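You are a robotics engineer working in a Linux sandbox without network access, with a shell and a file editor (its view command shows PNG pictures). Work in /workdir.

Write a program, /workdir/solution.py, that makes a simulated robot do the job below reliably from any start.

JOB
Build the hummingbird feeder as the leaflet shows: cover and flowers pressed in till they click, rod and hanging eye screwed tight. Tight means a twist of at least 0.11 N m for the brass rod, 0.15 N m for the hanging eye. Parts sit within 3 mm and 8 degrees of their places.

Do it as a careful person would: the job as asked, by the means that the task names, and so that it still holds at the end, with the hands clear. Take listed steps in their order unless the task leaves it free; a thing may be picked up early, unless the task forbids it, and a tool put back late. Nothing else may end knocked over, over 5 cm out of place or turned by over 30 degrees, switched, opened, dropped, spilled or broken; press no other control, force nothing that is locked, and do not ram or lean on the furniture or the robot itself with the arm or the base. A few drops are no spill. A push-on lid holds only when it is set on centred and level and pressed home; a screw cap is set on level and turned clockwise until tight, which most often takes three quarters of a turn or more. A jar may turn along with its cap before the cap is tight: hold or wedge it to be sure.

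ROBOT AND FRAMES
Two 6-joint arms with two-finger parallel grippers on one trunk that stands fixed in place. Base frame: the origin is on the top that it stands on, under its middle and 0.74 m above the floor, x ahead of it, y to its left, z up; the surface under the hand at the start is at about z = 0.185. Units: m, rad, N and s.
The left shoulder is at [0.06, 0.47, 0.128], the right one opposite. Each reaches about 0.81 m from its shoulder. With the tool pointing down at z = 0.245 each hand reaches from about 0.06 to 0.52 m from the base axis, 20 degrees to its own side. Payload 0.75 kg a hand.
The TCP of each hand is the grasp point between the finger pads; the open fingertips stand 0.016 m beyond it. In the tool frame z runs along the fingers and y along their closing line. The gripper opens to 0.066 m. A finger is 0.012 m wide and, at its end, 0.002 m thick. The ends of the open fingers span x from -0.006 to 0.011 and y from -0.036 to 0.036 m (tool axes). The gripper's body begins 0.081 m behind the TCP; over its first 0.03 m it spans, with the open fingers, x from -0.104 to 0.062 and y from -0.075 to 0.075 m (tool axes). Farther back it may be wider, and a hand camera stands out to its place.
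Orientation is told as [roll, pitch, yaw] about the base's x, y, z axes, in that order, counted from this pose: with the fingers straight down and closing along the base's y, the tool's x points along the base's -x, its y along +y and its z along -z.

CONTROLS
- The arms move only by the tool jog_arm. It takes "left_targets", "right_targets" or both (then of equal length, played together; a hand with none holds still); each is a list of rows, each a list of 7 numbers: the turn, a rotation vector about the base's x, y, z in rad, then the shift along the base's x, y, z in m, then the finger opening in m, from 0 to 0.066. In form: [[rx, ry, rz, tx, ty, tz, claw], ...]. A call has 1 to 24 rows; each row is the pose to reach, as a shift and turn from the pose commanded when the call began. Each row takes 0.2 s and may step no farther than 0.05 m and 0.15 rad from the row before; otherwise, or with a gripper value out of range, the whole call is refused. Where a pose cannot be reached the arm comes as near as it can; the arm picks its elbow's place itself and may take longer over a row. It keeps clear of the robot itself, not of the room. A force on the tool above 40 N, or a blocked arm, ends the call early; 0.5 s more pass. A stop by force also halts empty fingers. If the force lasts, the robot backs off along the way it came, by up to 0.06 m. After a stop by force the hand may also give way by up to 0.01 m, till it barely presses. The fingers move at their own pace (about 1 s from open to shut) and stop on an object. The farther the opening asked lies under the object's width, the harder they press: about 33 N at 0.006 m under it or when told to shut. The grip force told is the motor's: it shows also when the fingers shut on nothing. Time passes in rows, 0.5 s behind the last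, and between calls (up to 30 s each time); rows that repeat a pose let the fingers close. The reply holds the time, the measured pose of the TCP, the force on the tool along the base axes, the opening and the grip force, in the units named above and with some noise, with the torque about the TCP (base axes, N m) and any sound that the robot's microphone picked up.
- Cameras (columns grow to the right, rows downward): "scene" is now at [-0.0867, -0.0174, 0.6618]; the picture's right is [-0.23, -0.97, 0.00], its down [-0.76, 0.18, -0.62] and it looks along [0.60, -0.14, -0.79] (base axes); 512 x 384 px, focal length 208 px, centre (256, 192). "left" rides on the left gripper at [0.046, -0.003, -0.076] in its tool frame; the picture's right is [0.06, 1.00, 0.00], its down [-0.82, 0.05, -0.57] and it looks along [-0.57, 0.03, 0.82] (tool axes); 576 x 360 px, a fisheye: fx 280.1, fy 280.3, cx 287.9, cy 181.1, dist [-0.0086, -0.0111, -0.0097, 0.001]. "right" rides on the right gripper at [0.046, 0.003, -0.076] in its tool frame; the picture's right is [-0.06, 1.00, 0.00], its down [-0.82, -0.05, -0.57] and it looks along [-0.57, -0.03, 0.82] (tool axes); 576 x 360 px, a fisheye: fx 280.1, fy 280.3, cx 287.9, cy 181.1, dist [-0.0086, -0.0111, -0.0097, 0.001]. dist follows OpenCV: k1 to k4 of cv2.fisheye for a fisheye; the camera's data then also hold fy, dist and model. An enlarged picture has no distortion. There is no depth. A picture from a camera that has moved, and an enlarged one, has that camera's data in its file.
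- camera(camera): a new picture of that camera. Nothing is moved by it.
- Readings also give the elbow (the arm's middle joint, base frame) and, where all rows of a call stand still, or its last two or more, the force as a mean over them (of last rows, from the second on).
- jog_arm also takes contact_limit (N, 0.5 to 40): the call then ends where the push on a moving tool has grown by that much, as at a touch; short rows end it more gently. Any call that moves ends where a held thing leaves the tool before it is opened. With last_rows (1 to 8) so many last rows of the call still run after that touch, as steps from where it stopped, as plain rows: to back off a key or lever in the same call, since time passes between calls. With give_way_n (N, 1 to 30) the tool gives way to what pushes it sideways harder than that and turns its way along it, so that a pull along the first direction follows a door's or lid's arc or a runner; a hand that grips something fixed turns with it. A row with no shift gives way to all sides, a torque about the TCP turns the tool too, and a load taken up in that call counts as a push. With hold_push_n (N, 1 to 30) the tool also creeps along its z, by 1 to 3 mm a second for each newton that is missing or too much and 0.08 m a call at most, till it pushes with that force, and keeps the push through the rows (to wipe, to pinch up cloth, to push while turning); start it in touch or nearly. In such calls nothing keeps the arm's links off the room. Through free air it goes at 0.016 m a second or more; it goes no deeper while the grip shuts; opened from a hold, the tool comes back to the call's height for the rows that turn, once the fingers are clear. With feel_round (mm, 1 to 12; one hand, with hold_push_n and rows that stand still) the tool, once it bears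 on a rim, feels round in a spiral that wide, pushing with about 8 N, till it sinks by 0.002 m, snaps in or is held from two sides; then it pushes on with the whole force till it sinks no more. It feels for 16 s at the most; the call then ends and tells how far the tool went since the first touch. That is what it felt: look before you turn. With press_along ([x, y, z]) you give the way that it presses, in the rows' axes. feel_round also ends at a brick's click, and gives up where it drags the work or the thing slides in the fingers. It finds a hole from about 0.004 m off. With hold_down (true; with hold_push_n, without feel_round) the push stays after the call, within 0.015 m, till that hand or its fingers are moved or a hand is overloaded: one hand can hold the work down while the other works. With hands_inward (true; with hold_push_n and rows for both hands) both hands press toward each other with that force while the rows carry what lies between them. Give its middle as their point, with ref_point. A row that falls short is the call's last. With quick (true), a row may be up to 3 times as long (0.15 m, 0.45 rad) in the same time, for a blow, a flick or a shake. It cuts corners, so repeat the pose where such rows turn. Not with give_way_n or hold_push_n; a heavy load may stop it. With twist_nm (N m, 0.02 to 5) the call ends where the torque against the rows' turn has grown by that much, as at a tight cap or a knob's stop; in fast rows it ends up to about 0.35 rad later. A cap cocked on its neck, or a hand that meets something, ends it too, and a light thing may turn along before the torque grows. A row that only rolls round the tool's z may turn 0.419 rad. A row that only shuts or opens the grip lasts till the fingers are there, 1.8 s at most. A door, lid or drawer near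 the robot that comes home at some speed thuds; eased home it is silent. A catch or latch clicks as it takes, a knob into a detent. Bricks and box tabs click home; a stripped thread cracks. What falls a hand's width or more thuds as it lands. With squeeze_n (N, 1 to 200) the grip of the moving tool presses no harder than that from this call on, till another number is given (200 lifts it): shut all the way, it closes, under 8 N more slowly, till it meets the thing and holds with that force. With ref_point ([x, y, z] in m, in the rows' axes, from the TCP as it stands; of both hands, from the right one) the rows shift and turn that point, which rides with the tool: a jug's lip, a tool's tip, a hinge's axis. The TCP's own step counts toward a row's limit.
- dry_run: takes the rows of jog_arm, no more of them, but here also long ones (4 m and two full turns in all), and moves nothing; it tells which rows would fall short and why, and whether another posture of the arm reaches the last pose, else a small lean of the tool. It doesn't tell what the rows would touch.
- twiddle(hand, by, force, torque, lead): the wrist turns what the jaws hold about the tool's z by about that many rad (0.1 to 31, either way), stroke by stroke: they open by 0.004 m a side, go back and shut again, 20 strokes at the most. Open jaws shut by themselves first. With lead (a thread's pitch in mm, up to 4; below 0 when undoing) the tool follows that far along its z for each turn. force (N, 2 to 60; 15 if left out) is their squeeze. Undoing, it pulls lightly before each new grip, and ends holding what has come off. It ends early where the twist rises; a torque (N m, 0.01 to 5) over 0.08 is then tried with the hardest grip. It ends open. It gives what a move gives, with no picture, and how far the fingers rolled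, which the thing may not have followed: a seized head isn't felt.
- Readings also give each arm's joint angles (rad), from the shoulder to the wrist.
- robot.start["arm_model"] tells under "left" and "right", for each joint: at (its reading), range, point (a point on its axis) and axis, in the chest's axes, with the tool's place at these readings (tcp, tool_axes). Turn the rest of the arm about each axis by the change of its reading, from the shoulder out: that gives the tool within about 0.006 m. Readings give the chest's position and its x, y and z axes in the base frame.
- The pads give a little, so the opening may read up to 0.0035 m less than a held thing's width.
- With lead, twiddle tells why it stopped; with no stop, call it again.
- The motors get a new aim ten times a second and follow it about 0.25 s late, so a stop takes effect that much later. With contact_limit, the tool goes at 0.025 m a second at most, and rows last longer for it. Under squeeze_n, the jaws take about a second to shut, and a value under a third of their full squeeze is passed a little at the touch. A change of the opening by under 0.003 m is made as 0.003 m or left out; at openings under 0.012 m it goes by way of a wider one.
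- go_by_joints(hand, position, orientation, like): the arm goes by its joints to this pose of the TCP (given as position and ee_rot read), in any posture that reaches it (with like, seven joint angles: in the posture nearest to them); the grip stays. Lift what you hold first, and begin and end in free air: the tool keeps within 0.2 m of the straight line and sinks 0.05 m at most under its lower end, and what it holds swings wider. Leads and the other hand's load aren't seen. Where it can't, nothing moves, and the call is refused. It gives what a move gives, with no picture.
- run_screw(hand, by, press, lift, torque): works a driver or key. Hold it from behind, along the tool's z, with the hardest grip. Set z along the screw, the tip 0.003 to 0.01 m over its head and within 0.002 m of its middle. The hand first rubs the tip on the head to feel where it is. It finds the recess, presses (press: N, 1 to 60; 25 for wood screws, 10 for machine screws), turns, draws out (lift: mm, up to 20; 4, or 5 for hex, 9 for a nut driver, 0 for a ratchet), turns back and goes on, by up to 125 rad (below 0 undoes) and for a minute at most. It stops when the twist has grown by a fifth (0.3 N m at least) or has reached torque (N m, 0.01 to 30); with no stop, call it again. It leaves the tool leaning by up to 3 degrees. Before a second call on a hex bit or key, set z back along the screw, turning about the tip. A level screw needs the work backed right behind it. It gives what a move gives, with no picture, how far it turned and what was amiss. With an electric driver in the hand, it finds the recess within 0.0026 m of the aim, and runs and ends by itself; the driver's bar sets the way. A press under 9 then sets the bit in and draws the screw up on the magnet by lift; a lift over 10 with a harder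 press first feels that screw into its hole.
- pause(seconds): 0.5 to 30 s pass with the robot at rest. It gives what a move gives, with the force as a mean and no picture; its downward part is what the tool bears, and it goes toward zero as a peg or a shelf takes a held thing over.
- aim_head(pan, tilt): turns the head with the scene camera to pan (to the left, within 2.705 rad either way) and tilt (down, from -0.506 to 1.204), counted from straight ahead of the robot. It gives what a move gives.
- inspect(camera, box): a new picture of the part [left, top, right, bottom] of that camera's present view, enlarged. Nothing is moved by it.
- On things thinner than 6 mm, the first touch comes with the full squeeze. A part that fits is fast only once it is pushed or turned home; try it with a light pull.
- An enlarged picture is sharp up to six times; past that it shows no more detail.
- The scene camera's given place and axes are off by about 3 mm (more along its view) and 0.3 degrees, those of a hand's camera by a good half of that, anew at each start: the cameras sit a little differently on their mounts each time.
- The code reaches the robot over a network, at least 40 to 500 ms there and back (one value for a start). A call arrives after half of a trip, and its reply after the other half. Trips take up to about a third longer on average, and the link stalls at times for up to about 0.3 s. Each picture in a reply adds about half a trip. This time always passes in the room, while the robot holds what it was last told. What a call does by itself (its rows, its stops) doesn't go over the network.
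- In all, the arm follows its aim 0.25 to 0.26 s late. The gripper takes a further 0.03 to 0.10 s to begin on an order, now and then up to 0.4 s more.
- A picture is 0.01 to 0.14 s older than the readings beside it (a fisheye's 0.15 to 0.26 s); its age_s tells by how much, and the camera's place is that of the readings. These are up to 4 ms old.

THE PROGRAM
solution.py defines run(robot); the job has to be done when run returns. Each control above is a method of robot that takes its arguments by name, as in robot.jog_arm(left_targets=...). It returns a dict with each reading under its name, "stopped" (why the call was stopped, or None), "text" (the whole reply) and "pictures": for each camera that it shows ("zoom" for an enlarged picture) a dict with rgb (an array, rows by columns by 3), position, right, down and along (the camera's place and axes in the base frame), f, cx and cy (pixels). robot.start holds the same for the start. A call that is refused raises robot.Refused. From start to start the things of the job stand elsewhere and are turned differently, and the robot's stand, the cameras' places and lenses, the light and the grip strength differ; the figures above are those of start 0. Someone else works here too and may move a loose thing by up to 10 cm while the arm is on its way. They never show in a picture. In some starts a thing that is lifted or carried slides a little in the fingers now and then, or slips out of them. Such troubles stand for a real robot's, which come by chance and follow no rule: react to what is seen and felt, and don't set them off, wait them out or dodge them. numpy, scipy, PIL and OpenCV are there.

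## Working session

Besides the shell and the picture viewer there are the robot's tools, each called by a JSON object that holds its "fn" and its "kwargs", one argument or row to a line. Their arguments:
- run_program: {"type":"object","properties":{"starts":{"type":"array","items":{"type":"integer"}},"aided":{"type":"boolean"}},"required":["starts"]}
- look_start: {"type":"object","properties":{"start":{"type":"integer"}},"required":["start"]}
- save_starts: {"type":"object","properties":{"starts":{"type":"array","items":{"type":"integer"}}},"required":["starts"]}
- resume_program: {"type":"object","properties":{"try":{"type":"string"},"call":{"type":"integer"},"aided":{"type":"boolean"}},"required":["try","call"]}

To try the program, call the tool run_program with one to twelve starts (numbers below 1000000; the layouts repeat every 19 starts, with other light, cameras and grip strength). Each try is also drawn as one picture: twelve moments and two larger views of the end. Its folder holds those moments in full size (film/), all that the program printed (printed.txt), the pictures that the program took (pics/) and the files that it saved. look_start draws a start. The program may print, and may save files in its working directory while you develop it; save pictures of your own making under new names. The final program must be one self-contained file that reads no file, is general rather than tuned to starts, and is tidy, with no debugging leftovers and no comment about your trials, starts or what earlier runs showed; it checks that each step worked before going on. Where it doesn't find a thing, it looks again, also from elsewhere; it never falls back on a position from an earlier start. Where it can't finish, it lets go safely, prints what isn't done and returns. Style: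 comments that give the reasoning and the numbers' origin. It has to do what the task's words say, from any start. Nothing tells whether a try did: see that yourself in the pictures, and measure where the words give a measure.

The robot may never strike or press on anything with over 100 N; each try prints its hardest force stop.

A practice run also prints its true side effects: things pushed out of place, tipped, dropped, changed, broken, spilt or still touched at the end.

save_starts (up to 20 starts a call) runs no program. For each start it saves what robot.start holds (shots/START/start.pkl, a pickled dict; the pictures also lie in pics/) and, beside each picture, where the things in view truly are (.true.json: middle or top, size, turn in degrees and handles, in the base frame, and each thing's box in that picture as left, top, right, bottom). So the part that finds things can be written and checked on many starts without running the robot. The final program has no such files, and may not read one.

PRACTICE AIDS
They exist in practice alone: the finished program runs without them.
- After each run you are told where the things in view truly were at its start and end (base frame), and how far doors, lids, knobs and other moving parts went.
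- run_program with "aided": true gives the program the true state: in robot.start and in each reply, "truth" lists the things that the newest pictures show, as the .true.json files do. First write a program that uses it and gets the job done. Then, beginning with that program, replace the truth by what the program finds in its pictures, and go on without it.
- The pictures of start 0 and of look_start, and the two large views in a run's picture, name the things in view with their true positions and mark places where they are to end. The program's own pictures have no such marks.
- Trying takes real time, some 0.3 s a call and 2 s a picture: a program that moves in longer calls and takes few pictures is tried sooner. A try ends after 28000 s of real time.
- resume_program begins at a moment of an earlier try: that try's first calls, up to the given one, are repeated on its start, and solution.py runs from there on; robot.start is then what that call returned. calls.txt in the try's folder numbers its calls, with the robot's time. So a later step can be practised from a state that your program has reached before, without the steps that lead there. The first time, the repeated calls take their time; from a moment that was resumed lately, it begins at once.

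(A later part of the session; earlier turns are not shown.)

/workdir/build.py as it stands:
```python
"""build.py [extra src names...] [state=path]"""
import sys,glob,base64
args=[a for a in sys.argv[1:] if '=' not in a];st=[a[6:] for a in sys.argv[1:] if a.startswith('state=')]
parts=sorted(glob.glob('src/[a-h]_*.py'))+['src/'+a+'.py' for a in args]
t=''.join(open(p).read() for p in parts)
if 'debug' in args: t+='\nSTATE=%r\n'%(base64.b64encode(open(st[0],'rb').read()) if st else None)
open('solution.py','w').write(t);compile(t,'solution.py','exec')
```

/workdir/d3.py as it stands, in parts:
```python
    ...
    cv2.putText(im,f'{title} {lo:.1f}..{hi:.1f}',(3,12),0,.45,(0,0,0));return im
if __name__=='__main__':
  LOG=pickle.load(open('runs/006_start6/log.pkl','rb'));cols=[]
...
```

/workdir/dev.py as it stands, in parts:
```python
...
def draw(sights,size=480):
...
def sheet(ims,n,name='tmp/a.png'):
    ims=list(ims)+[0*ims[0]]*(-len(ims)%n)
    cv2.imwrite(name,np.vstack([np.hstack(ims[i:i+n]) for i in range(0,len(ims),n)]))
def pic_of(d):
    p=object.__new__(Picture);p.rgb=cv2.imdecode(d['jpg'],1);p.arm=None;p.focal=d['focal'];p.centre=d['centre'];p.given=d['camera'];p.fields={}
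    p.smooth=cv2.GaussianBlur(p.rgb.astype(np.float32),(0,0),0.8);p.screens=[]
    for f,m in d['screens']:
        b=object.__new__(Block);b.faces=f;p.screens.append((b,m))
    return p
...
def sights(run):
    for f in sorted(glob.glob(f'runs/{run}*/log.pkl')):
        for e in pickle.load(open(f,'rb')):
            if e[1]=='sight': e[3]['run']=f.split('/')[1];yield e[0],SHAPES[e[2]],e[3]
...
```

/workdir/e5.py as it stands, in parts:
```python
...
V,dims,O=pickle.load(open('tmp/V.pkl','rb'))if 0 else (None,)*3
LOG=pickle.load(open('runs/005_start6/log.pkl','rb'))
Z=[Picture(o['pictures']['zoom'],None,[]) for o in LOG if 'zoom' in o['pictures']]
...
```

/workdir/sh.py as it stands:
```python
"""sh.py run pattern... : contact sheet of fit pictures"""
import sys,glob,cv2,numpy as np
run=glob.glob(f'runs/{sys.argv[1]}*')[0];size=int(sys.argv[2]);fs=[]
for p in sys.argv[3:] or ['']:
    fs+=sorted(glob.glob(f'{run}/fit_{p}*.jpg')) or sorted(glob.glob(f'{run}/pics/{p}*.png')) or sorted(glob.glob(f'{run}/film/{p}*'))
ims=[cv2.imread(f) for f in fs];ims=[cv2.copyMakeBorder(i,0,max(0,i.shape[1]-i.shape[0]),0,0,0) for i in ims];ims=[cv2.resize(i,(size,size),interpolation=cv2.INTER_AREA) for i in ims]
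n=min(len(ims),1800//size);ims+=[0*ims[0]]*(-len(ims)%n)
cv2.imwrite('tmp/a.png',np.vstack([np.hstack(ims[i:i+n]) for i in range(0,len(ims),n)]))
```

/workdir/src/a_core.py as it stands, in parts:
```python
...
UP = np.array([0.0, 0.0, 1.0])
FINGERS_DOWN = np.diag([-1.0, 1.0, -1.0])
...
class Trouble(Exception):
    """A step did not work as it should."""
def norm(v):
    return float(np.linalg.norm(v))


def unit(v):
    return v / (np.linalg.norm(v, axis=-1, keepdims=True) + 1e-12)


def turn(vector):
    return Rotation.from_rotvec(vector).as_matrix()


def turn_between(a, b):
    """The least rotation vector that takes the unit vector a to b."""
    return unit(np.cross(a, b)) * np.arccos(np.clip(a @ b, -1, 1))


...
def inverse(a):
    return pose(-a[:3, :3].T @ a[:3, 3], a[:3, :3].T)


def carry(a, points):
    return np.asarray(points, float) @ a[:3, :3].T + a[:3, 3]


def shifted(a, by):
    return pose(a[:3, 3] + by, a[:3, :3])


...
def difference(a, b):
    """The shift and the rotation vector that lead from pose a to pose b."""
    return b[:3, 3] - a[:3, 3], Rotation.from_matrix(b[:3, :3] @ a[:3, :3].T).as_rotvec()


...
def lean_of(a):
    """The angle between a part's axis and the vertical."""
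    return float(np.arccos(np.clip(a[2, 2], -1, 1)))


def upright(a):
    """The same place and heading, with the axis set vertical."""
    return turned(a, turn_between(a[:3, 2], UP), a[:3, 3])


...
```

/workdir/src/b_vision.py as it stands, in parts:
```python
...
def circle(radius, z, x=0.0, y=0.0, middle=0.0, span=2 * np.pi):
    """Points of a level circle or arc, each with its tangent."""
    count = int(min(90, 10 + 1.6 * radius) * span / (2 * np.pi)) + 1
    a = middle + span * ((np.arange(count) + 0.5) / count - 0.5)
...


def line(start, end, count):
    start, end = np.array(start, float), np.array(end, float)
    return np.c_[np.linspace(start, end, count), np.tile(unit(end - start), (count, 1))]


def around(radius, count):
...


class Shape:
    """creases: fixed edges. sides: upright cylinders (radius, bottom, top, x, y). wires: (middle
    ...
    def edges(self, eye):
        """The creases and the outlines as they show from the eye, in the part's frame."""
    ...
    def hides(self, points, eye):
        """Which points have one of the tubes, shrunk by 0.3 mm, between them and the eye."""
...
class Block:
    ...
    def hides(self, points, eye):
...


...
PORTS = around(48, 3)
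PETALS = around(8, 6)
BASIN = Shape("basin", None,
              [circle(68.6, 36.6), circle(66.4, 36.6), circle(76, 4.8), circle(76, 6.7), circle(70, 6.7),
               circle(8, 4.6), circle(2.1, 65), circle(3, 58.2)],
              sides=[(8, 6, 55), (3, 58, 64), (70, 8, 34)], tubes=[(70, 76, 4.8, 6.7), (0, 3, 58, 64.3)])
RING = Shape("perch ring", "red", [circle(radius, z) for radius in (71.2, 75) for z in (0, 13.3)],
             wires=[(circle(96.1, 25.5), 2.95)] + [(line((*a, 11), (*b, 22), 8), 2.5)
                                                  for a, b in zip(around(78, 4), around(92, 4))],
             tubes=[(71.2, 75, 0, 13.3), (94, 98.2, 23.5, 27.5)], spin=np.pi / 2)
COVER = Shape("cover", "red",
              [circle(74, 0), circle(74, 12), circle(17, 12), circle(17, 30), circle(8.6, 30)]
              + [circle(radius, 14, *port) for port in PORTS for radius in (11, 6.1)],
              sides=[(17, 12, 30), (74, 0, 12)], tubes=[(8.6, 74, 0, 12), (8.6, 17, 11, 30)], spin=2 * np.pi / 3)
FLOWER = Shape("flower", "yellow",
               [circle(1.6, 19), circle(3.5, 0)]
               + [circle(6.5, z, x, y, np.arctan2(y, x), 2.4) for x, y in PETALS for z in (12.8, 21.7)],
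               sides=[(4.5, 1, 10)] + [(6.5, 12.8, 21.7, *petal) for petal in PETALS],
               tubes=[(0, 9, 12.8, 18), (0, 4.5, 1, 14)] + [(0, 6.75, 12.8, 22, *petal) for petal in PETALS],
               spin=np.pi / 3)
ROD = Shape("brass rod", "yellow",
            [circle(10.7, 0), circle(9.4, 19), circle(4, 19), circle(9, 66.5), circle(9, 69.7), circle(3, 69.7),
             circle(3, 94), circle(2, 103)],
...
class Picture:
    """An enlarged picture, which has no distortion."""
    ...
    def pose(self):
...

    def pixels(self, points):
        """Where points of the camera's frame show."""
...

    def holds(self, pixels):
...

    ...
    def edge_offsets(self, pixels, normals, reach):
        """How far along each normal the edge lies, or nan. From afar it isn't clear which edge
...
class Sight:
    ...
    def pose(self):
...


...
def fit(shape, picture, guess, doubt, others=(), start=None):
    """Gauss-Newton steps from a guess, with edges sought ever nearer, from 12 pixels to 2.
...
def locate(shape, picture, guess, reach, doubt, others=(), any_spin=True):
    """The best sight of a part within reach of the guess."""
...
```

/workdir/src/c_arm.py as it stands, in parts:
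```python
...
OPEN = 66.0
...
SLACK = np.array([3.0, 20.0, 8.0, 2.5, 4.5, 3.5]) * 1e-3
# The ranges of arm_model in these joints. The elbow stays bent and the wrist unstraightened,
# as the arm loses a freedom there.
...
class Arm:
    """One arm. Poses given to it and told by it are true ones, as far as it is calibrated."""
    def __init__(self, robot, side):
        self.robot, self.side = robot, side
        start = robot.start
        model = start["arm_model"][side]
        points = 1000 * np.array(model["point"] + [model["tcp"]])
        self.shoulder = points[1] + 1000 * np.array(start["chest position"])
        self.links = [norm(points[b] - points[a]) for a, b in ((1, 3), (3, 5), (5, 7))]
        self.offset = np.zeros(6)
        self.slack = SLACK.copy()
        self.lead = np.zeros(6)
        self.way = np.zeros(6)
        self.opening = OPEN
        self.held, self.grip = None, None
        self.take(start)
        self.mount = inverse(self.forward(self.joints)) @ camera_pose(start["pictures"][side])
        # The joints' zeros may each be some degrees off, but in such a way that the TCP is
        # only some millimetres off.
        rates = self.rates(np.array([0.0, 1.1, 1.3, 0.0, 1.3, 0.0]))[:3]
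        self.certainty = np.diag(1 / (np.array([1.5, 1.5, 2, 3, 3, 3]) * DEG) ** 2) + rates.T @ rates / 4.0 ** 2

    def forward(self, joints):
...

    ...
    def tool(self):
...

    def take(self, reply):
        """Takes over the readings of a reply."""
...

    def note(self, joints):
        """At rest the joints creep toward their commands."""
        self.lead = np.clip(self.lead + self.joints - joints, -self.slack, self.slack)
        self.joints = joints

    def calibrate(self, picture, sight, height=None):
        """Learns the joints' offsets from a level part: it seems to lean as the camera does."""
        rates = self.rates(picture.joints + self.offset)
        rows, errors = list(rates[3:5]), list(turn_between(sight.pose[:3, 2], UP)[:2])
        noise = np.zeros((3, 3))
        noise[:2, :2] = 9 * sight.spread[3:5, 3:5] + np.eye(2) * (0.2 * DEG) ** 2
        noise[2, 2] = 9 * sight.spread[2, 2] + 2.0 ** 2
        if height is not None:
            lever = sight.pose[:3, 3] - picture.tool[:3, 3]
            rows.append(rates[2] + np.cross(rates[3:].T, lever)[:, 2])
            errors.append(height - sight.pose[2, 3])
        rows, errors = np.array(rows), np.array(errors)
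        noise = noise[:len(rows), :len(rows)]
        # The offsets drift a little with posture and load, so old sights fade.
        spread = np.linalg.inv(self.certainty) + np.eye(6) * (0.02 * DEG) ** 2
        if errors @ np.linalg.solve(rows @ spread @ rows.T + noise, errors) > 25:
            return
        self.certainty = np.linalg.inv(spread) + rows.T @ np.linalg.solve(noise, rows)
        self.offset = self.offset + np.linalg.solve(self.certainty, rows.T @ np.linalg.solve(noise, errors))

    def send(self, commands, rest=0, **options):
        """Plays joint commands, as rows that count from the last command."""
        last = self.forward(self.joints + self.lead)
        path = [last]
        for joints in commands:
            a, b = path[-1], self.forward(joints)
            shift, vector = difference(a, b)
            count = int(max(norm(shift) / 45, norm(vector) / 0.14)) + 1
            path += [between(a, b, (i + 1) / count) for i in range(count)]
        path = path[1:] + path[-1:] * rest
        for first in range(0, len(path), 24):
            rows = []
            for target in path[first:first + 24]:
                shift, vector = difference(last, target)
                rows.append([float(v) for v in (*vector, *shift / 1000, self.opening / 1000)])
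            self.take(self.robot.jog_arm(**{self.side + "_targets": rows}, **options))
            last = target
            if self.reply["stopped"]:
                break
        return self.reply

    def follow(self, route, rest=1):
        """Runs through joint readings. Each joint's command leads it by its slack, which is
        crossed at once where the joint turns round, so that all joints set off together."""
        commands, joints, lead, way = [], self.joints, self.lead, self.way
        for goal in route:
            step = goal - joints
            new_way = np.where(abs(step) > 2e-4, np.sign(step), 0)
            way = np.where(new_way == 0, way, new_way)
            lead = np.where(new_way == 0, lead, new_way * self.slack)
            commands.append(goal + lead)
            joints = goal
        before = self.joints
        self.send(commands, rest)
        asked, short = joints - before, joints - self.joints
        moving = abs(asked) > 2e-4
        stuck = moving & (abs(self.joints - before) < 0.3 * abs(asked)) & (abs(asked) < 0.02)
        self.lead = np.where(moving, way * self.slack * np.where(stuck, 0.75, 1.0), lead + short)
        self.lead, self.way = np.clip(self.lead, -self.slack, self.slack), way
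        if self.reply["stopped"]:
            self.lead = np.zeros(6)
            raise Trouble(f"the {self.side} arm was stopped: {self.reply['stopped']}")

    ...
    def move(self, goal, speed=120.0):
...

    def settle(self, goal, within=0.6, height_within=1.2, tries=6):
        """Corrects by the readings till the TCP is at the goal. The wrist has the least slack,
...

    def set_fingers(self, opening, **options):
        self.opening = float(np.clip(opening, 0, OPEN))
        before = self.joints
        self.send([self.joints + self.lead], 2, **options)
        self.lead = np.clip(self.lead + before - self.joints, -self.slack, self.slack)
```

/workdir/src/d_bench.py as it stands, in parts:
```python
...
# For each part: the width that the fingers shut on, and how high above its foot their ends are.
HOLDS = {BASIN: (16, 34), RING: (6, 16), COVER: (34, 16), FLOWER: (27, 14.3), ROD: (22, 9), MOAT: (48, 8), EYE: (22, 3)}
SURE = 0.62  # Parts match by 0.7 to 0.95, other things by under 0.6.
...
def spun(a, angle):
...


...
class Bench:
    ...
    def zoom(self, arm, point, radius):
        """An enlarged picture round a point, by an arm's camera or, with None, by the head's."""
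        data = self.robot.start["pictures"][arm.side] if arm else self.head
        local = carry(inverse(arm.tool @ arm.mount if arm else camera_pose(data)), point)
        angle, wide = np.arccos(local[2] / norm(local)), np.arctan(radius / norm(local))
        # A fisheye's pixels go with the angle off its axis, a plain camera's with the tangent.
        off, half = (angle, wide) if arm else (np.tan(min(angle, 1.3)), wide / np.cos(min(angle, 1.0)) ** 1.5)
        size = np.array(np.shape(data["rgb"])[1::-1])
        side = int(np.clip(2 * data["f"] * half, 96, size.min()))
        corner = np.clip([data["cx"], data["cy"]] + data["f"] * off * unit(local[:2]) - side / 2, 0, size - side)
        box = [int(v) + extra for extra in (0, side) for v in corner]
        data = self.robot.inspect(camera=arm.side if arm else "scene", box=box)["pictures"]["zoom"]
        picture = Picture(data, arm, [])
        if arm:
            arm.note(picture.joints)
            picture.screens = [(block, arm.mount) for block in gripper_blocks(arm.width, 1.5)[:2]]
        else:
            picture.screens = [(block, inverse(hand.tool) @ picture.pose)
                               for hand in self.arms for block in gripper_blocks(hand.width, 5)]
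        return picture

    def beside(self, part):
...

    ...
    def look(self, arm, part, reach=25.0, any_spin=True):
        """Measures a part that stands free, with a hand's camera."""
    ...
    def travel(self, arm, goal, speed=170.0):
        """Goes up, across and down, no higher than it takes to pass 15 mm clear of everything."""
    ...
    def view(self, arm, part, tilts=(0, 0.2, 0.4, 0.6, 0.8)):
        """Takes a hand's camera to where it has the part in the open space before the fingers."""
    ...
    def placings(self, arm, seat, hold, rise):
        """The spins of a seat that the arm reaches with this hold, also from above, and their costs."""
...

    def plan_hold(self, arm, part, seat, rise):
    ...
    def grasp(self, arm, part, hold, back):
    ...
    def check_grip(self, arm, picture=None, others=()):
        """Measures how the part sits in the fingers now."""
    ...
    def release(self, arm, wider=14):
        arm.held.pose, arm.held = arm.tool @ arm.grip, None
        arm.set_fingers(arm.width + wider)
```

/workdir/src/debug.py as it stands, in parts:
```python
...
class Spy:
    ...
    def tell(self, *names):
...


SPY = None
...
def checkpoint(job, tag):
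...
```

{"fn": "resume_program", "kwargs": {
  "try": "runs/013_start0",
  "call": 39,
  "aided": true
}}

```text
start 0: the program ran to its end; ended at 92 s after 15 calls; force stops 0; side effects: none; picture: runs/014_start0/film.png
truly, at the start (base frame, m): nectar basin middle [0.46, -0.089, 0.033], turned -67.0 degrees; perch ring middle [0.421, -0.327, 0.02], turned 91.0 degrees; ant moat cup middle [0.585, -0.264, 0.018], turned 91.0 degrees; feeder cover middle [0.431, 0.142, 0.02], turned 90.0 degrees; flower port middle [0.591, 0.084, 0.019], turned 90.0 degrees; flower port middle [0.591, 0.144, 0.019], turned 90.0 degrees; flower port middle [0.624, 0.245, 0.017], turned -80.0 degrees; brass rod middle [0.589, -0.336, 0.057], turned 91.0 degrees; hanging eye middle [0.59, -0.396, 0.029], turned 91.0 degrees; breakfast plate middle [0.255, -0.83, 0.196], turned 180.0 degrees; berry bowl middle [0.295, -1.035, 0.208], turned 180.0 degrees
truly, at the end (base frame, m): nectar basin middle [0.46, -0.089, 0.033], turned -67.0 degrees; perch ring middle [0.459, -0.088, 0.021], turned 122.0 degrees; ant moat cup middle [0.585, -0.264, 0.018], turned 91.0 degrees; feeder cover middle [0.431, 0.142, 0.02], turned 90.0 degrees; flower port middle [0.591, 0.084, 0.019], turned 90.0 degrees; flower port middle [0.591, 0.144, 0.019], turned 90.0 degrees; brass rod middle [0.589, -0.336, 0.057], turned 91.0 degrees; hanging eye middle [0.59, -0.396, 0.029], turned 91.0 degrees; perch tray middle [0.471, -0.326, 0.007], turned 91.0 degrees; flower tray middle [0.471, 0.143, 0.009], turned 90.0 degrees; feeder leaflet middle [0.18, -0.06, 0.133], turned 90.0 degrees
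    tcp [329.1 454.7 245.9] F [8.7 0.3 7.6] T [-4. 38. -3.] w 0.0 t 70.6
    tcp [327.9 454.9 243.7] F [9.5 0.5 6.5] T [-1. 37. -1.] w 0.0 t 72.3
    tcp [327.  454.9 241.6] F [ 6.7 -0.3  4.1] T [-5.  7. -6.] w 0.0 t 73.9
    tcp [326.6 454.9 241.4] F [7.4 0.4 4. ] T [ -2. -31.  -3.] w 0.0 t 75.4
    tcp [325.2 454.4 239.7] F [6.3 1.2 4.1] T [ -5. -31.  -6.] w 0.0 t 77.0
    tcp [324.1 454.5 238.8] F [ 4.7 -0.8  5. ] T [  0. -34.   1.] w 0.0 t 78.6
    tcp [324.4 459.5 238.8] F [-1.9 -1.3 -1.8] T [-15. -32.  -1.] w 0.0 t 80.1
    tcp [320.6 449.2 237. ] F [ 5.2 -0.2  2.7] T [  8. -34.  -1.] w 0.0 t 81.7
    tcp [321.2 453.9 237.3] F [ 0.  -0.9  0.3] T [-7. 18. -2.] w 0.0 t 83.3
    tcp [322.3 453.8 237.4] F [ 1.7 -2.   1.8] T [-2. 45.  2.] w 0.0 t 84.8
    tcp [322.5 454.1 237.8] F [-4.4 -1.5 -5.1] T [-3. 31.  3.] w 0.0 t 86.4
    tcp [324.  454.1 239.8] F [-2.5 -0.8 -6.8] T [-7.  8.  0.] w 0.0 t 88.0
    tcp [325.  454.2 240.6] F [-2.1 -0.9 -5. ] T [-9. 37.  5.] w 0.0 t 89.5
    tcp [326.6 455.2 242.4] F [-0.3  1.5 -4.3] T [-4. 45. -3.] w 0.0 t 91.1
0 [50.4  0. ] 0.3 [-2.6 -2.3 -2.1  1.6  1.5  0.9 -2.4 -1.5 -2.  -3.4 -3.  -2.9  0.5] [ 0.2  0.2  0.2  0.3  0.1 -0.4  0.2 -0.4 -0.4 -0.4 -0.3 -0.3  0.3]
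1 [-137.    -4.3] -0.64 [-24.5 -26.8 -29.5 -32.3 -35.5 -36.3 -35.7 -35.9 -32.2 -29.2 -28.6 -24.5 -24. ] [ 0.2  0.3  0.5  0.8  0.9  0.2  0.5  0.6 -0.1 -1.2 -1.5 -1.6 -1.8]
2 [-565.7   -0.2] -0.89 [ 3.7  1.9  5.3  4.2  5.3  3.4  2.6  2.5 -1.1 -3.4 -3.5 -3.9 -5.6] [-3.5 -3.1 -2.8 -2.8 -2.6  0.1 -2.  -1.9 -0.9  2.8  2.6  2.5  2.1]
3 [-63.   -0.3] -0.9 [-4.5 -5.4 -6.3 -8.5 -9.3 -2.  -7.4 -0.6  0.6  1.8  1.4  1.3 -8.6] [ 0.2  0.1  0.2  0.3  0.1 -0.4  0.3 -0.3 -0.4 -0.4 -0.3 -0.4  0.1]
4 [-205.3   -0.6] -0.88 [ 0.9  3.8  5.3  6.   6.3 -1.2  3.5 -5.1 -3.4 -6.6 -4.5 -6.5 -3.1] [-1.7 -1.7 -1.7 -1.6 -1.4 -0.1 -1.3 -0.7 -0.2  1.3  0.8  0.9  0.6]
5 [ 3.5 -0. ] 0.19 [ 4.1  4.5  4.6  6.4  6.3  6.7 10.   7.8  6.3  4.9  5.5  5.8 10. ] [ 0.   0.   0.   0.  -0.  -0.   0.   0.  -0.  -0.  -0.  -0.1  0. ]
   true nectar basin [460.  -89.    0.5] yaw -67.0 tilt 0
   true feeder cover [431. 142.   5.] yaw 90.0 tilt 0
```

```bash
cd /workdir && head -3 runs/013_start0/calls.txt; sed -n 36,42p runs/013_start0/calls.txt;tail -3 runs/013_start0/calls.txt
```

```text
1 1.7 s jog_arm
2 4.1 s jog_arm
3 5.4 s jog_arm
36 63.8 s jog_arm
37 65.5 s jog_arm
38 67.1 s jog_arm
39 68.8 s jog_arm
40 72.4 s jog_arm
41 75.4 s jog_arm
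42 75.7 s inspect
71 116.5 s inspect
72 119.6 s jog_arm
73 119.9 s inspect
```

{"fn": "resume_program", "kwargs": {
  "try": "runs/013_start0",
  "call": 65,
  "aided": true
}}

```text
start 0: the program ran to its end; ended at 130 s after 15 calls; force stops 0; side effects: hum cover is still touched; picture: runs/015_start0/film.png
truly, at the start (base frame, m): nectar basin middle [0.46, -0.089, 0.033], turned -67.0 degrees; perch ring middle [0.421, -0.327, 0.02], turned 91.0 degrees; ant moat cup middle [0.585, -0.264, 0.018], turned 91.0 degrees; feeder cover middle [0.431, 0.142, 0.02], turned 90.0 degrees; flower port middle [0.591, 0.084, 0.019], turned 90.0 degrees; flower port middle [0.591, 0.144, 0.019], turned 90.0 degrees; flower port middle [0.624, 0.245, 0.017], turned -80.0 degrees; brass rod middle [0.589, -0.336, 0.057], turned 91.0 degrees; hanging eye middle [0.59, -0.396, 0.029], turned 91.0 degrees; breakfast plate middle [0.255, -0.83, 0.196], turned 180.0 degrees; berry bowl middle [0.295, -1.035, 0.208], turned 180.0 degrees
truly, at the end (base frame, m): nectar basin middle [0.455, -0.089, 0.033], turned -68.0 degrees; perch ring middle [0.454, -0.088, 0.021], turned 121.0 degrees; ant moat cup middle [0.585, -0.264, 0.018], turned 91.0 degrees; feeder cover middle [0.455, -0.089, 0.043], turned 59.0 degrees; flower port middle [0.591, 0.084, 0.019], turned 90.0 degrees; flower port middle [0.591, 0.144, 0.019], turned 90.0 degrees; flower port middle [0.624, 0.245, 0.017], turned -80.0 degrees; brass rod middle [0.589, -0.336, 0.057], turned 91.0 degrees; hanging eye middle [0.59, -0.396, 0.029], turned 91.0 degrees; flower tray middle [0.471, 0.143, 0.009], turned 90.0 degrees; perch tray middle [0.471, -0.326, 0.007], turned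 91.0 degrees; feeder leaflet middle [0.18, -0.06, 0.133], turned 90.0 degrees
    tcp [457.  -86.   65.4] F [0.1 0.7 7.4] T [48. 28. -7.] w 32.9 t 108.4
    tcp [456.9 -86.1  65.3] F [ 7.1 -7.1  9.2] T [16. 19.  0.] w 32.9 t 110.0
    tcp [456.8 -85.8  65.3] F [ 11.  -14.5  12.8] T [ 1. 26. -4.] w 32.9 t 111.5
    tcp [456.9 -85.3  65.2] F [  9.6 -13.7  12.8] T [-19.  10.  -2.] w 32.9 t 113.1
    tcp [455.7 -83.8  65.3] F [ 15.8 -20.9  16.8] T [ 7. 24.  1.] w 32.9 t 114.8
    tcp [454.7 -82.6  65. ] F [ 14.4 -19.   20.6] T [12. 21.  4.] w 32.9 t 116.3
   [72] jog_arm None ['heard: snap']
    tcp [457.3 -79.6  63.9] F [-10.7   3.5  14.5] T [-74.  -9.   6.] w 33.0 t 117.9
    tcp [452.5 -81.4  63.6] F [ 4.4  4.6 17.9] T [ 18. -28.  12.] w 32.9 t 119.7
    tcp [452.5 -81.6  63.6] F [ 4.5 -7.5 20.5] T [19. 36. -3.] w 32.9 t 121.2
    tcp [452.5 -81.7  63.5] F [ 7.3 -9.8 20.7] T [28. 40. -5.] w 32.9 t 122.8
    tcp [452.6 -81.9  63.5] F [-13.5  17.2  11.8] T [  0. -22.   5.] w 32.9 t 124.3
    tcp [453.5 -83.   63.6] F [-6.6  8.5 11. ] T [33. -7.  2.] w 32.9 t 125.9
    tcp [453.8 -83.6  63.6] F [-12.2  16.7   5.8] T [ 34. -12.   7.] w 32.9 t 127.4
    tcp [454.7 -85.3  63.7] F [-3.2  4.5  6.1] T [53. 21. -4.] w 32.9 t 129.0
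0 [-149.7    0. ] -0.98 [ -2.8  -1.7  -1.7  -0.1  -0.   27.6 -29.5   1.4   2.1   1.8   0.8  -0.4  -0.2] [ 0.6  0.6  0.4  0.4  0.2 -4.2  4.3  0.   0.3 -0.6 -0.6 -0.5 -0.2]
1 [-241.9   -1.9] -0.86 [-26.6 -34.5 -40.3 -55.3 -63.4 -61.3 -61.9 -61.  -55.1 -47.9 -38.5 -32.3 -22.6] [ 6.2  8.9  9.9 13.3 14.3 10.6 10.8 14.  14.   7.6  5.7  3.   2.6]
2 [-409.6    0.3] -0.66 [12.6 15.2 23.2 13.7 18.5 22.2 23.3 24.7 17.4 13.2 11.5  3.   0.5] [ -4.7  -7.7  -8.4 -12.7 -11.9  -5.4  -5.4  -9.9 -10.3  -1.5  -1.    1.7  -0. ]
3 [-63.9  -0.3] -0.94 [  2.2   1.2   2.1   0.1   4.1  15.3 -20.1   4.3  -3.   -6.2  -6.4  -3.4  -6.8] [-0.1 -0.4 -0.4 -0.5 -0.5 -1.5  0.9 -0.6 -0.5 -0.1  0.   0.2  0.1]
4 [-195.    -0.7] -0.87 [  4.   12.7  15.   26.9  24.5  13.3   6.4   4.1   0.1  -7.2 -10.2  -9.   -7.3] [-1.8 -3.4 -3.8 -6.2 -5.1 -1.1 -0.9 -3.4 -3.7  1.4  1.3  2.6  1.1]
5 [-16.7   0.1] -0.71 [ 3.8  8.   9.6 15.3 10.8 16.6  6.6  7.   9.   9.3  6.6  0.3  3.9] [-0.1 -0.1 -0.1 -0.1 -0.1 -0.2  0.1 -0.1 -0.1  0.1  0.1  0.1  0.1]
   true nectar basin [455.  -89.    0.5] yaw -68.0 tilt 0
   true feeder cover [455. -89.  28.] yaw 59.0 tilt 0
```

```bash
cd /workdir
python3 - <<'E'
p='src/c_arm.py';t=open(p).read()
t=t.replace('''# The ranges of arm_model''','''# N m a radian, from the torque readings while the tool is pressed on the table.
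STIFFNESS = np.array([150.0, 300, 450, 63, 200, 30])
# The ranges of arm_model''')
t=t.replace('''    def set_fingers''','''    def press(self, force, rows=8):
        """Presses straight down and tells whether something clicked. The soft joints give
        aslant under a load, so the command has to go aslant by as much."""
        rates = self.rates(self.joints)[:3]
        way = unit(rates / STIFFNESS @ rates.T @ -UP)
        self.send([self.joints + self.lead], rows, hold_push_n=force, press_along=way.tolist())
        return "snap" in self.reply["text"]

    def set_fingers''')
open(p,'w').write(t)
E
cat >> src/d_bench.py <<'E'

    def bring(self, arm, target, seat, hover, entry, radius):
        """Takes the held part to just over its seat, which is given in the target's frame."""
        part = arm.held
        spin = min(self.placings(arm, target.pose @ seat, inverse(arm.grip), hover))[1]

        def goal(height):
            return shifted(spun(target.pose @ seat, spin), UP * height) @ inverse(arm.grip)

        self.travel(arm, goal(hover))
        arm.settle(goal(hover), 2, 3, 2)
        picture = self.zoom(arm, (carry(arm.tool @ arm.grip, part.shape.middle) + (target.pose @ seat)[:3, 3]) / 2, radius)
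        self.check_grip(arm, picture)
        sight = locate(target.shape, picture, target.pose, 10, (8, 4, 0.02), self.beside(target), any_spin=False)
        if sight.match < SURE:
            raise Trouble(f"the {target.shape.name} isn't where it was")
        target.pose = upright(sight.pose)
        arm.move(goal(entry), 25)
        arm.settle(goal(entry))
        return goal
E
cat > src/t4.py <<'E'

def state(a,tag=''):
    print('  ',tag,'tcp',a.tool[:3,3],'foot',(a.tool@a.grip)[:3,3],'F',a.force,'w',round(a.width,1),'t',a.reply['t'])
def test(B):
    R,L=B.right,B.left;basin,ring,cover=B.part(BASIN),B.part(RING),B.part(COVER)
    L.move(shifted(L.tool,-UP*20),25);state(L)
    for f in (10,18,26):
        c=L.press(f);state(L,f)
        if c: break
    B.parts=[p for p in B.parts if p not in (basin,ring)]
    a=shifted(L.tool,UP*8);L.move(a,40);state(L,'up')
    L.move(shifted(a,(400-a[0,3],-55-a[1,3],0)),60);state(L);L.press(3);state(L);B.release(L);L.move(shifted(L.tool,UP*40),60);state(L,'up')
    B.view(L,cover);B.look(L,cover,10);SPY.tell(COVER,BASIN,RING)
    checkpoint(B,'moved')
    for fl,port in zip([p for p in B.parts if p.shape is FLOWER],PORTS):
        seat=pose((*port,1.2))
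        B.view(L,fl);B.look(L,fl)
        hold=B.plan_hold(L,fl,cover.pose@seat,30);print('tilt',np.degrees(lean_of(hold@pose(axes=FINGERS_DOWN))))
        B.grasp(L,fl,hold,25);state(L,'grasped')
        L.move(shifted(L.tool,UP*25),50);B.check_grip(L)
        goal=B.bring(L,cover,seat,26,15,50);print('   err',difference(goal(15),L.tool)[0])
        L.move(goal(3),20);state(L,'in')
        for f in (5,12,19,26):
            c=L.press(f);state(L,f)
            if c: break
        B.release(L);L.move(shifted(L.tool,UP*25),50);B.look(L,fl,5,False);SPY.tell(COVER,FLOWER)
        checkpoint(B,'flower%d'%PORTS.index(port))
E
python3 build.py debug t4 state=runs/013_start0/state_coverover.bin
```

```text
(no output)
```

{"fn": "resume_program", "kwargs": {
  "try": "runs/013_start0",
  "call": 65,
  "aided": true
}}

```text
start 0: the program crashed; ended at 134 s after 15 calls; force stops 0; side effects: none; picture: runs/016_start0/film.png
truly, at the start (base frame, m): nectar basin middle [0.46, -0.089, 0.033], turned -67.0 degrees; perch ring middle [0.421, -0.327, 0.02], turned 91.0 degrees; ant moat cup middle [0.585, -0.264, 0.018], turned 91.0 degrees; feeder cover middle [0.431, 0.142, 0.02], turned 90.0 degrees; flower port middle [0.591, 0.084, 0.019], turned 90.0 degrees; flower port middle [0.591, 0.144, 0.019], turned 90.0 degrees; flower port middle [0.624, 0.245, 0.017], turned -80.0 degrees; brass rod middle [0.589, -0.336, 0.057], turned 91.0 degrees; hanging eye middle [0.59, -0.396, 0.029], turned 91.0 degrees; breakfast plate middle [0.255, -0.83, 0.196], turned 180.0 degrees; berry bowl middle [0.295, -1.035, 0.208], turned 180.0 degrees
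truly, at the end (base frame, m): nectar basin middle [0.391, -0.055, 0.033], turned -69.0 degrees; perch ring middle [0.391, -0.055, 0.021], turned 120.0 degrees; ant moat cup middle [0.585, -0.264, 0.018], turned 91.0 degrees; feeder cover middle [0.391, -0.055, 0.043], turned 58.0 degrees; flower port middle [0.591, 0.084, 0.019], turned 90.0 degrees; flower port middle [0.591, 0.144, 0.019], turned 90.0 degrees; brass rod middle [0.589, -0.336, 0.057], turned 91.0 degrees; hanging eye middle [0.59, -0.396, 0.029], turned 91.0 degrees; flower tray middle [0.471, 0.143, 0.009], turned 90.0 degrees; perch tray middle [0.471, -0.326, 0.007], turned 91.0 degrees; feeder leaflet middle [0.18, -0.06, 0.133], turned 90.0 degrees
    tcp [457.  -86.   65.4] foot [457.2 -87.2  32.8] F [0.1 0.7 7.4] w 32.9 t 108.4
   10 tcp [457.9 -87.2  65. ] foot [458.4 -89.1  32.4] F [ 11.9 -16.2  13.5] w 32.9 t 111.0
   18 tcp [457.6 -87.   64.6] foot [458.8 -89.8  32.1] F [ 10.1 -11.3  20.6] w 32.9 t 113.6
   [69] jog_arm None ['heard: snap']
   26 tcp [458.  -86.9  61.1] foot [459.9 -90.7  28.7] F [ 12.6 -14.1  27. ] w 32.9 t 116.2
   up tcp [456.1 -84.9  61.3] foot [457.7 -88.1  28.8] F [ 3.5 -1.4  4.9] w 32.9 t 117.3
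    tcp [401.  -51.2  61. ] foot [402.6 -54.4  28.6] F [ 14.7 -15.1   7.6] w 32.8 t 119.5
    tcp [400.7 -51.   61. ] foot [402.3 -54.3  28.6] F [ 15.3 -16.    8.8] w 32.8 t 122.0
   up tcp [392.  -46.6  68.5] foot [392.4 -48.2  35.9] F [ 1.9 -2.9 -8.7] w 46.8 t 125.4
 [76] look cover by left m0.45 s0.80 at [391.4 -54.   32.2] moved [-10.9   0.2   3.6] [ -5.3   9.4 115.5]
   true nectar basin [391.  -55.    0.5] yaw -69.0 tilt 0
   true perch ring [391. -55.   6.] yaw 120.0 tilt 0
   true feeder cover [391. -55.  28.] yaw 58.0 tilt 0
== moved at call 76
 [78] look flower by left m0.48 s1.00 at [593.   83.4   8.6] moved [-8.6  2.3  4.5] [-0.4 -0.5 -2. ]
tilt 30.000000000000004
 [80] look flower by left m0.30 s1.01 at [594.1  78.    4.6] moved [-7.5 -3.1  0.4] [-0.2 -0.3 -0.4]
Traceback (most recent call last):
  File "solution.py", line 976, in run
    test(restore(robot))
    ~~~~^^^^^^^^^^^^^^^^
  File "solution.py", line 997, in test
    B.grasp(L,fl,hold,25);state(L,'grasped')
    ~~~~~~~^^^^^^^^^^^^^^
  File "solution.py", line 847, in grasp
    raise Trouble(f"the {part.shape.name} isn't where it was")
<run_path>.Trouble: the flower isn't where it was
```

```bash
cd /workdir && python3 sh.py 016 576 076 078 080
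```

```text
(no output)
```

View /workdir/tmp/a.png

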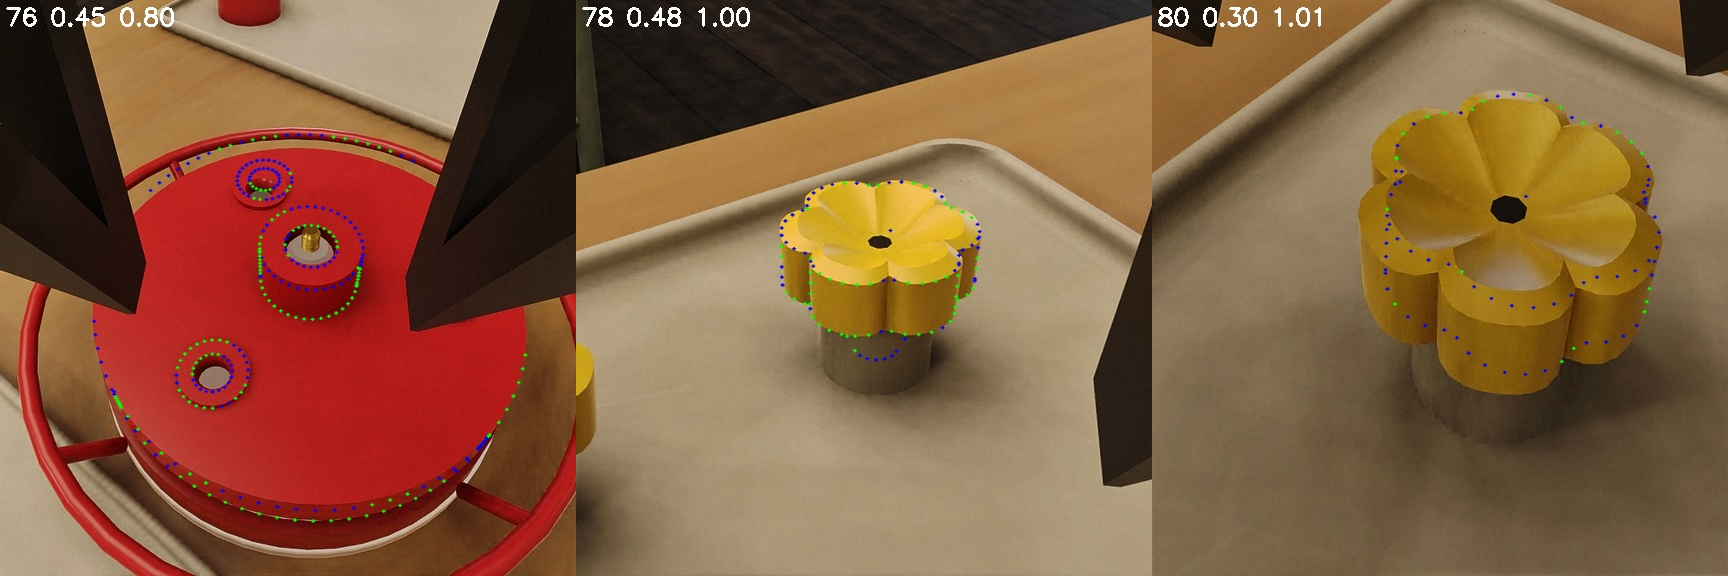

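```bash
cd /workdir && cat > e6.py <<'E'
from dev import *
from scipy.optimize import minimize
def half(p,k=2):
    q=object.__new__(Picture);q.__dict__.update(p.__dict__);q.rgb=cv2.resize(p.rgb,None,fx=1/k,fy=1/k,interpolation=cv2.INTER_AREA);q.focal=p.focal/k;q.centre=(p.centre+.5)/k-.5;q.fields={};q.smooth=cv2.GaussianBlur(q.rgb.astype('f'),(0,0),.8);return q
def flower(rc=8,rp=6.5,z0=12.8,z1=21.7,zd=19,rd=1.6,ri=4.6,ci=7.9,zi=23,rs=4.5):
    P=around(rc,6)
    return Shape("flower","yellow",[circle(rd,zd),circle(3.5,0)]+[circle(rp,z,x,y,np.arctan2(y,x),2.2) for x,y in P for z in (z0,z1)]+[circle(ri,zi,x,y,np.arctan2(y,x),2.2) for x,y in around(ci,6)],
      sides=[(rs,1,10)]+[(rp,z0,z1,*p) for p in P],tubes=[(8,12.5,18,22),(0,9,z0,18),(0,rs,1,14)]+[(0,rp+.25,z0,19,*p) for p in P],spin=np.pi/3)
def bundle(make,dims,S,doubt,iters=6,scale_key=None):
    """S: list of (picture,pose)"""
    keys=list(dims)
    for it in range(iters):
        sh=make(**dims);H=np.eye(len(keys))*4.;g=np.zeros(len(keys));ms=[]
        for i,(p,T) in enumerate(S):
            si=fit(sh,p,T,doubt);S[i]=(p,si.pose);ms.append(si.match)
            eye=inverse(si.local)[:3,3];E=sh.edges(eye);vis=~sh.hides(E[:,:3],eye);X=carry(si.local,E[:,:3])
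            for sc,into in p.screens: vis&=~sc.hides(carry(into,X),into[:3,3])
            u=p.pixels(X);vis&=p.holds(u);t=unit(p.pixels(X+.05*E[:,3:]@si.local[:3,:3].T)-u);n=np.c_[-t[:,1],t[:,0]]
            r=p.edge_offsets(u,n,3);w=(vis&~np.isnan(r))/(1+(np.nan_to_num(r)/(1.5 if it<iters/2 else .7))**2)**2;r=np.nan_to_num(r)
            A=[]
            for k in keys:
                E2=make(**{**dims,k:dims[k]+1e-4}).edges(eye);A.append(((p.pixels(carry(si.local,E2[:,:3]))-u)*n).sum(1)/1e-4 if len(E2)==len(E) else 0*r)
            A=np.array(A).T;Jp=np.c_[p.focal*n,-((u-p.centre)*n).sum(1)]/X[:,2:];Jp=np.c_[Jp,np.cross(X-X.mean(0),Jp)]
            M=np.linalg.solve(Jp.T@(w[:,None]*Jp)+np.eye(6)*1e-3,Jp.T*w);A2=A-Jp@(M@A);H+=A2.T@(w[:,None]*A2);g+=A2.T@(w*r)
        d=np.linalg.solve(H,g)
        for k,x in zip(keys,d): dims[k]+=x
    print({k:round(float(v),2) for k,v in dims.items()},np.round(ms,2))
    sh=make(**dims);return [fit(sh,p,T,doubt) for p,T in S]
if __name__=='__main__':
    LOG=pickle.load(open('runs/005_start6/log.pkl','rb'))
    Z=[Picture(o['pictures']['zoom'],None,[]) for o in LOG if 'zoom' in o['pictures']]
    S=[]
    for i,g in ((10,(583,184,7)),(11,(583,184,7)),(14,(574,340,5))):
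        p=half(Z[i]);S.append((p,max((locate(flower(),p,pose(g,turn([a,b,0])),25,(20,8,.06)) for a in(-.04,.04) for b in (-.04,.04)),key=lambda s:s.match).pose))
    for n,sh,d in sights('016'):
        if sh is FLOWER:
            p=half(pic_of(d));s=locate(flower(),p,d['guess'],15,(10,5,.05));print(s.match,np.degrees(turn_between(s.pose[:3,2],UP)),s.pose[:3,3]);S.append((p,s.pose))
    R=bundle(flower,dict(rp=6.5,z0=12.8,z1=21.7,zd=19,rd=1.6,ri=4.6,ci=7.9,rs=4.5),S,(10,10,.1),10)
    for s in R: print(s.match,np.degrees(turn_between(s.pose[:3,2],UP)),s.pose[:3,3])
    sheet([draw([s],600) for s in R[2:]],3)
E
python3 e6.py
```

```text
0.7272727272727273 [ 0.21  0.71 -0.  ] [592.08  84.24   9.6 ]
0.28187919463087246 [ 1.91 -2.62  0.  ] [594.39  80.07   6.12]
{'rp': 6.48, 'z0': 13.3, 'z1': 21.99, 'zd': 19.72, 'rd': 1.62, 'ri': 5.44, 'ci': 6.52, 'rs': 4.49} [0.83 0.63 0.71 0.77 0.68]
0.8260869565217391 [ 3.14 -0.93  0.  ] [581.27 181.69   6.31]
0.6149425287356322 [ 2.11 -0.59  0.  ] [585.8  192.44   6.48]
0.6954022988505747 [ 1.8   0.15 -0.  ] [575.44 350.17   4.08]
0.7604790419161677 [ 0.35  0.51 -0.  ] [590.98  84.94  10.13]
0.6891891891891891 [ 0.42  0.34 -0.  ] [591.7   85.04  10.79]
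```

View /workdir/tmp/a.png

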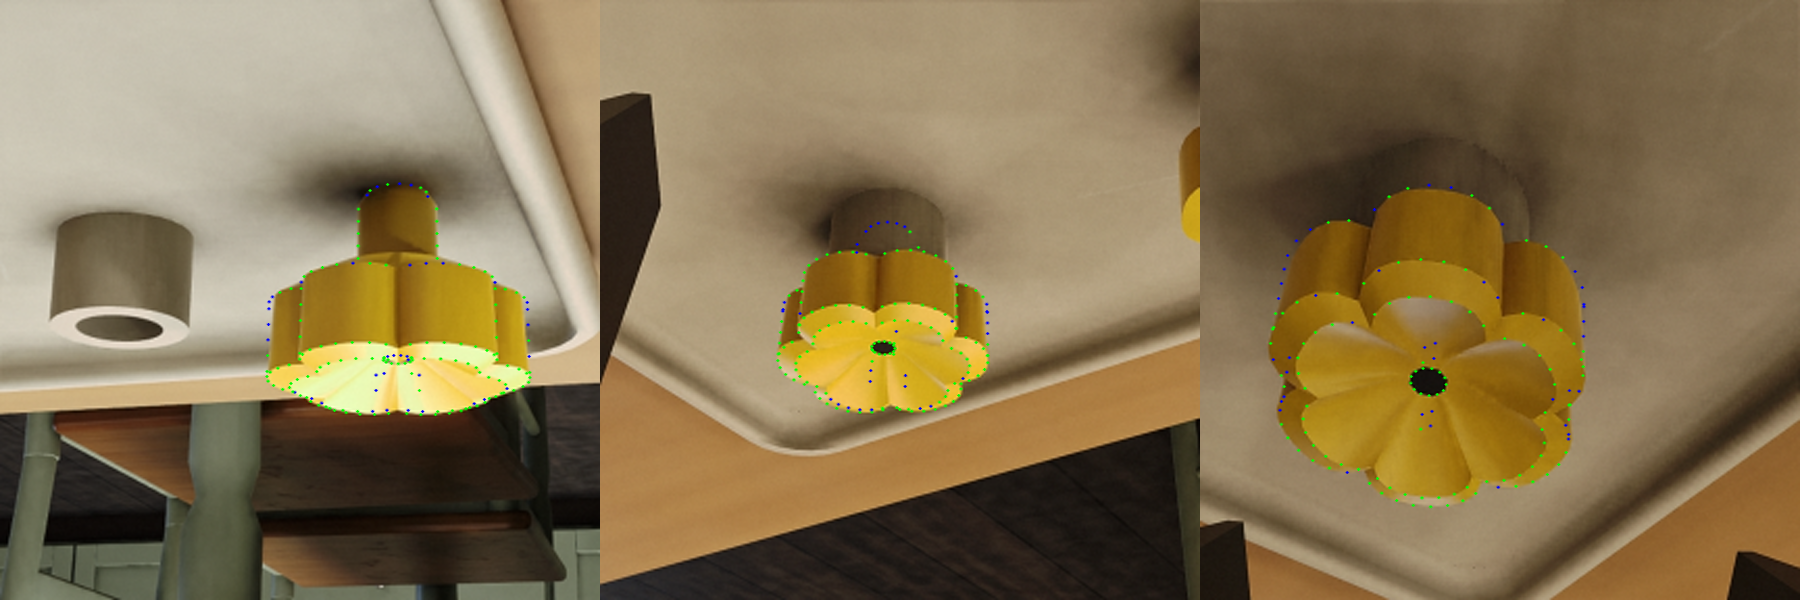

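```bash
cd /workdir && python3 - <<'E'
p='src/b_vision.py';t=open(p).read()
a=t.index('FLOWER = Shape');b=t.index('ROD = Shape')
t=t[:a]+'''FLOWER = Shape("flower", "yellow",
               [circle(1.6, 19.7), circle(3.5, 0)]
               + [circle(radius, z, x, y, np.arctan2(y, x), 2.2)
                  for radius, out, z in ((6.3, 7.7, 13.2), (6.5, 8, 22), (5.45, 6.5, 23)) for x, y in around(out, 6)],
               sides=[(4.5, 1, 10)] + [(6.4, 15, 21, *petal) for petal in around(7.9, 6)],
               tubes=[(8, 12.5, 18, 22), (0, 9, 13, 19.8), (0, 4.5, 1, 14)]
               + [(0, 6.55, 13, 19.8, *petal) for petal in around(7.7, 6)], spin=np.pi / 3)
'''+t[b:]
t=t.replace("PETALS = around(8, 6)\n","")
open(p,'w').write(t)
p='src/c_arm.py';t=open(p).read()
t=t.replace('''        self.slack = SLACK.copy()
        self.lead = np.zeros(6)
''','').replace('''        self.take(start)
''','''        self.take(start)
        self.command = self.joints
''').replace('self.slack','SLACK')
a=t.index('    def note(');b=t.index('    def calibrate(');t=t[:a]+t[b:]
t=t.replace('last = self.forward(self.joints + self.lead)','last = self.forward(self.command)')
t=t.replace('''            last = target
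            if self.reply["stopped"]:
                break
        return self.reply
''','''            last = target
            if self.reply["stopped"]:
                self.command = self.joints
                return self.reply
        self.command = commands[-1]
        return self.reply
''')
a=t.index('        commands, joints, lead, way =');b=t.index('    def line(')
t=t[:a]+'''        commands, before, joints = [], self.joints, self.joints
        lead = np.clip(self.command - joints, -SLACK, SLACK)
        for goal in route:
            way = np.where(abs(goal - joints) > 2e-4, np.sign(goal - joints), 0)
            self.way, lead = np.where(way == 0, self.way, way), np.where(way == 0, lead, way * SLACK)
            commands.append(goal + lead)
            joints = goal
        if self.send(commands, rest)["stopped"]:
            raise Trouble(f"the {self.side} arm was stopped: {self.reply['stopped']}")
        # A joint that has slid now lags its command by just its slack; one that stuck, by less.
        asked = abs(joints - before)
        stuck = (abs(self.joints - before) < 0.3 * asked) & (asked < 0.02)
        lead = np.where(asked > 2e-4, lead * np.where(stuck, 0.75, 1.0), self.command - self.joints)
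        self.command = self.joints + np.clip(lead, -SLACK, SLACK)

'''+t[b:]
a=t.index('    def press(')
t=t[:a]+'''    def bearing(self, force):
        """How far the soft joints' commands must lie ahead to bear straight down with a force."""
        return -force * self.rates(self.joints)[2] / 1000 / STIFFNESS

    def press(self, most, step=4.0):
        """Presses harder and harder, till something clicks or the force is reached. Tells which."""
        for _ in range(int(1.6 * most / step)):
            self.send([self.command + self.bearing(step)], 2)
            clicked = "snap" in self.reply["text"]
            if clicked or self.reply["stopped"] or self.force[2] > most:
                break
        self.relax()
        return clicked or "snap" in self.reply["text"]

    def relax(self):
        self.way = np.zeros(6)
        self.send(list(np.linspace(self.command, self.joints, 3)[1:]), 1)

    def set_fingers(self, opening, **options):
        self.opening = float(np.clip(opening, 0, OPEN))
        self.send([self.command], 2, **options)
'''
open(p,'w').write(t)
p='src/d_bench.py';t=open(p).read()
t=t.replace('arm.note(picture.joints)','arm.joints = picture.joints').replace('FLOWER: (27, 14.3)','FLOWER: (27, 14.8)')
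t=t.replace('arm.held.pose, arm.held = arm.tool @ arm.grip, None','arm.held.pose, arm.held = upright(arm.tool @ arm.grip), None')
t=t.replace('''        angle, wide = np.arccos(local[2] / norm(local)), np.arctan(radius / norm(local))''','''        # Under 60 mm of radius, a millimetre would be more pixels than a fit can bridge.
        angle, wide = np.arccos(local[2] / norm(local)), np.arctan(max(radius, 60) / norm(local))''')
open(p,'w').write(t)
p='src/t4.py';t=open(p).read()
t=t.replace('''    L.move(shifted(L.tool,-UP*20),25);state(L)
    for f in (10,18,26):
        c=L.press(f);state(L,f)
        if c: break
''','''    for a in B.arms: a.command=a.joints+a.lead
    def send(*a,**k):
        r=Arm.send(L,*a,**k)
        if sys._getframe(1).f_code.co_name in('press','relax'): state(L,'press')
        return r
    L.send=send
    L.move(shifted(L.tool,-UP*20),25);state(L)
    print(L.press(32))
''').replace('''        for f in (5,12,19,26):
            c=L.press(f);state(L,f)
            if c: break
''','''        print(L.press(32))
''').replace("L.press(3);state(L);","L.move(shifted(L.tool,-UP*9),30);state(L);").replace("    checkpoint(B,'moved')","    del L.send;checkpoint(B,'moved');L.send=send").replace("        checkpoint(B,'flower%d'%PORTS.index(port))","        del L.send;checkpoint(B,'flower%d'%PORTS.index(port));L.send=send")
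t=t.replace("print('  ',tag,'tcp',a.tool[:3,3],'foot'","print('  ',tag,'foot'")
open(p,'w').write(t)
E
python3 build.py debug t4 state=runs/013_start0/state_coverover.bin
```

```text
(no output)
```

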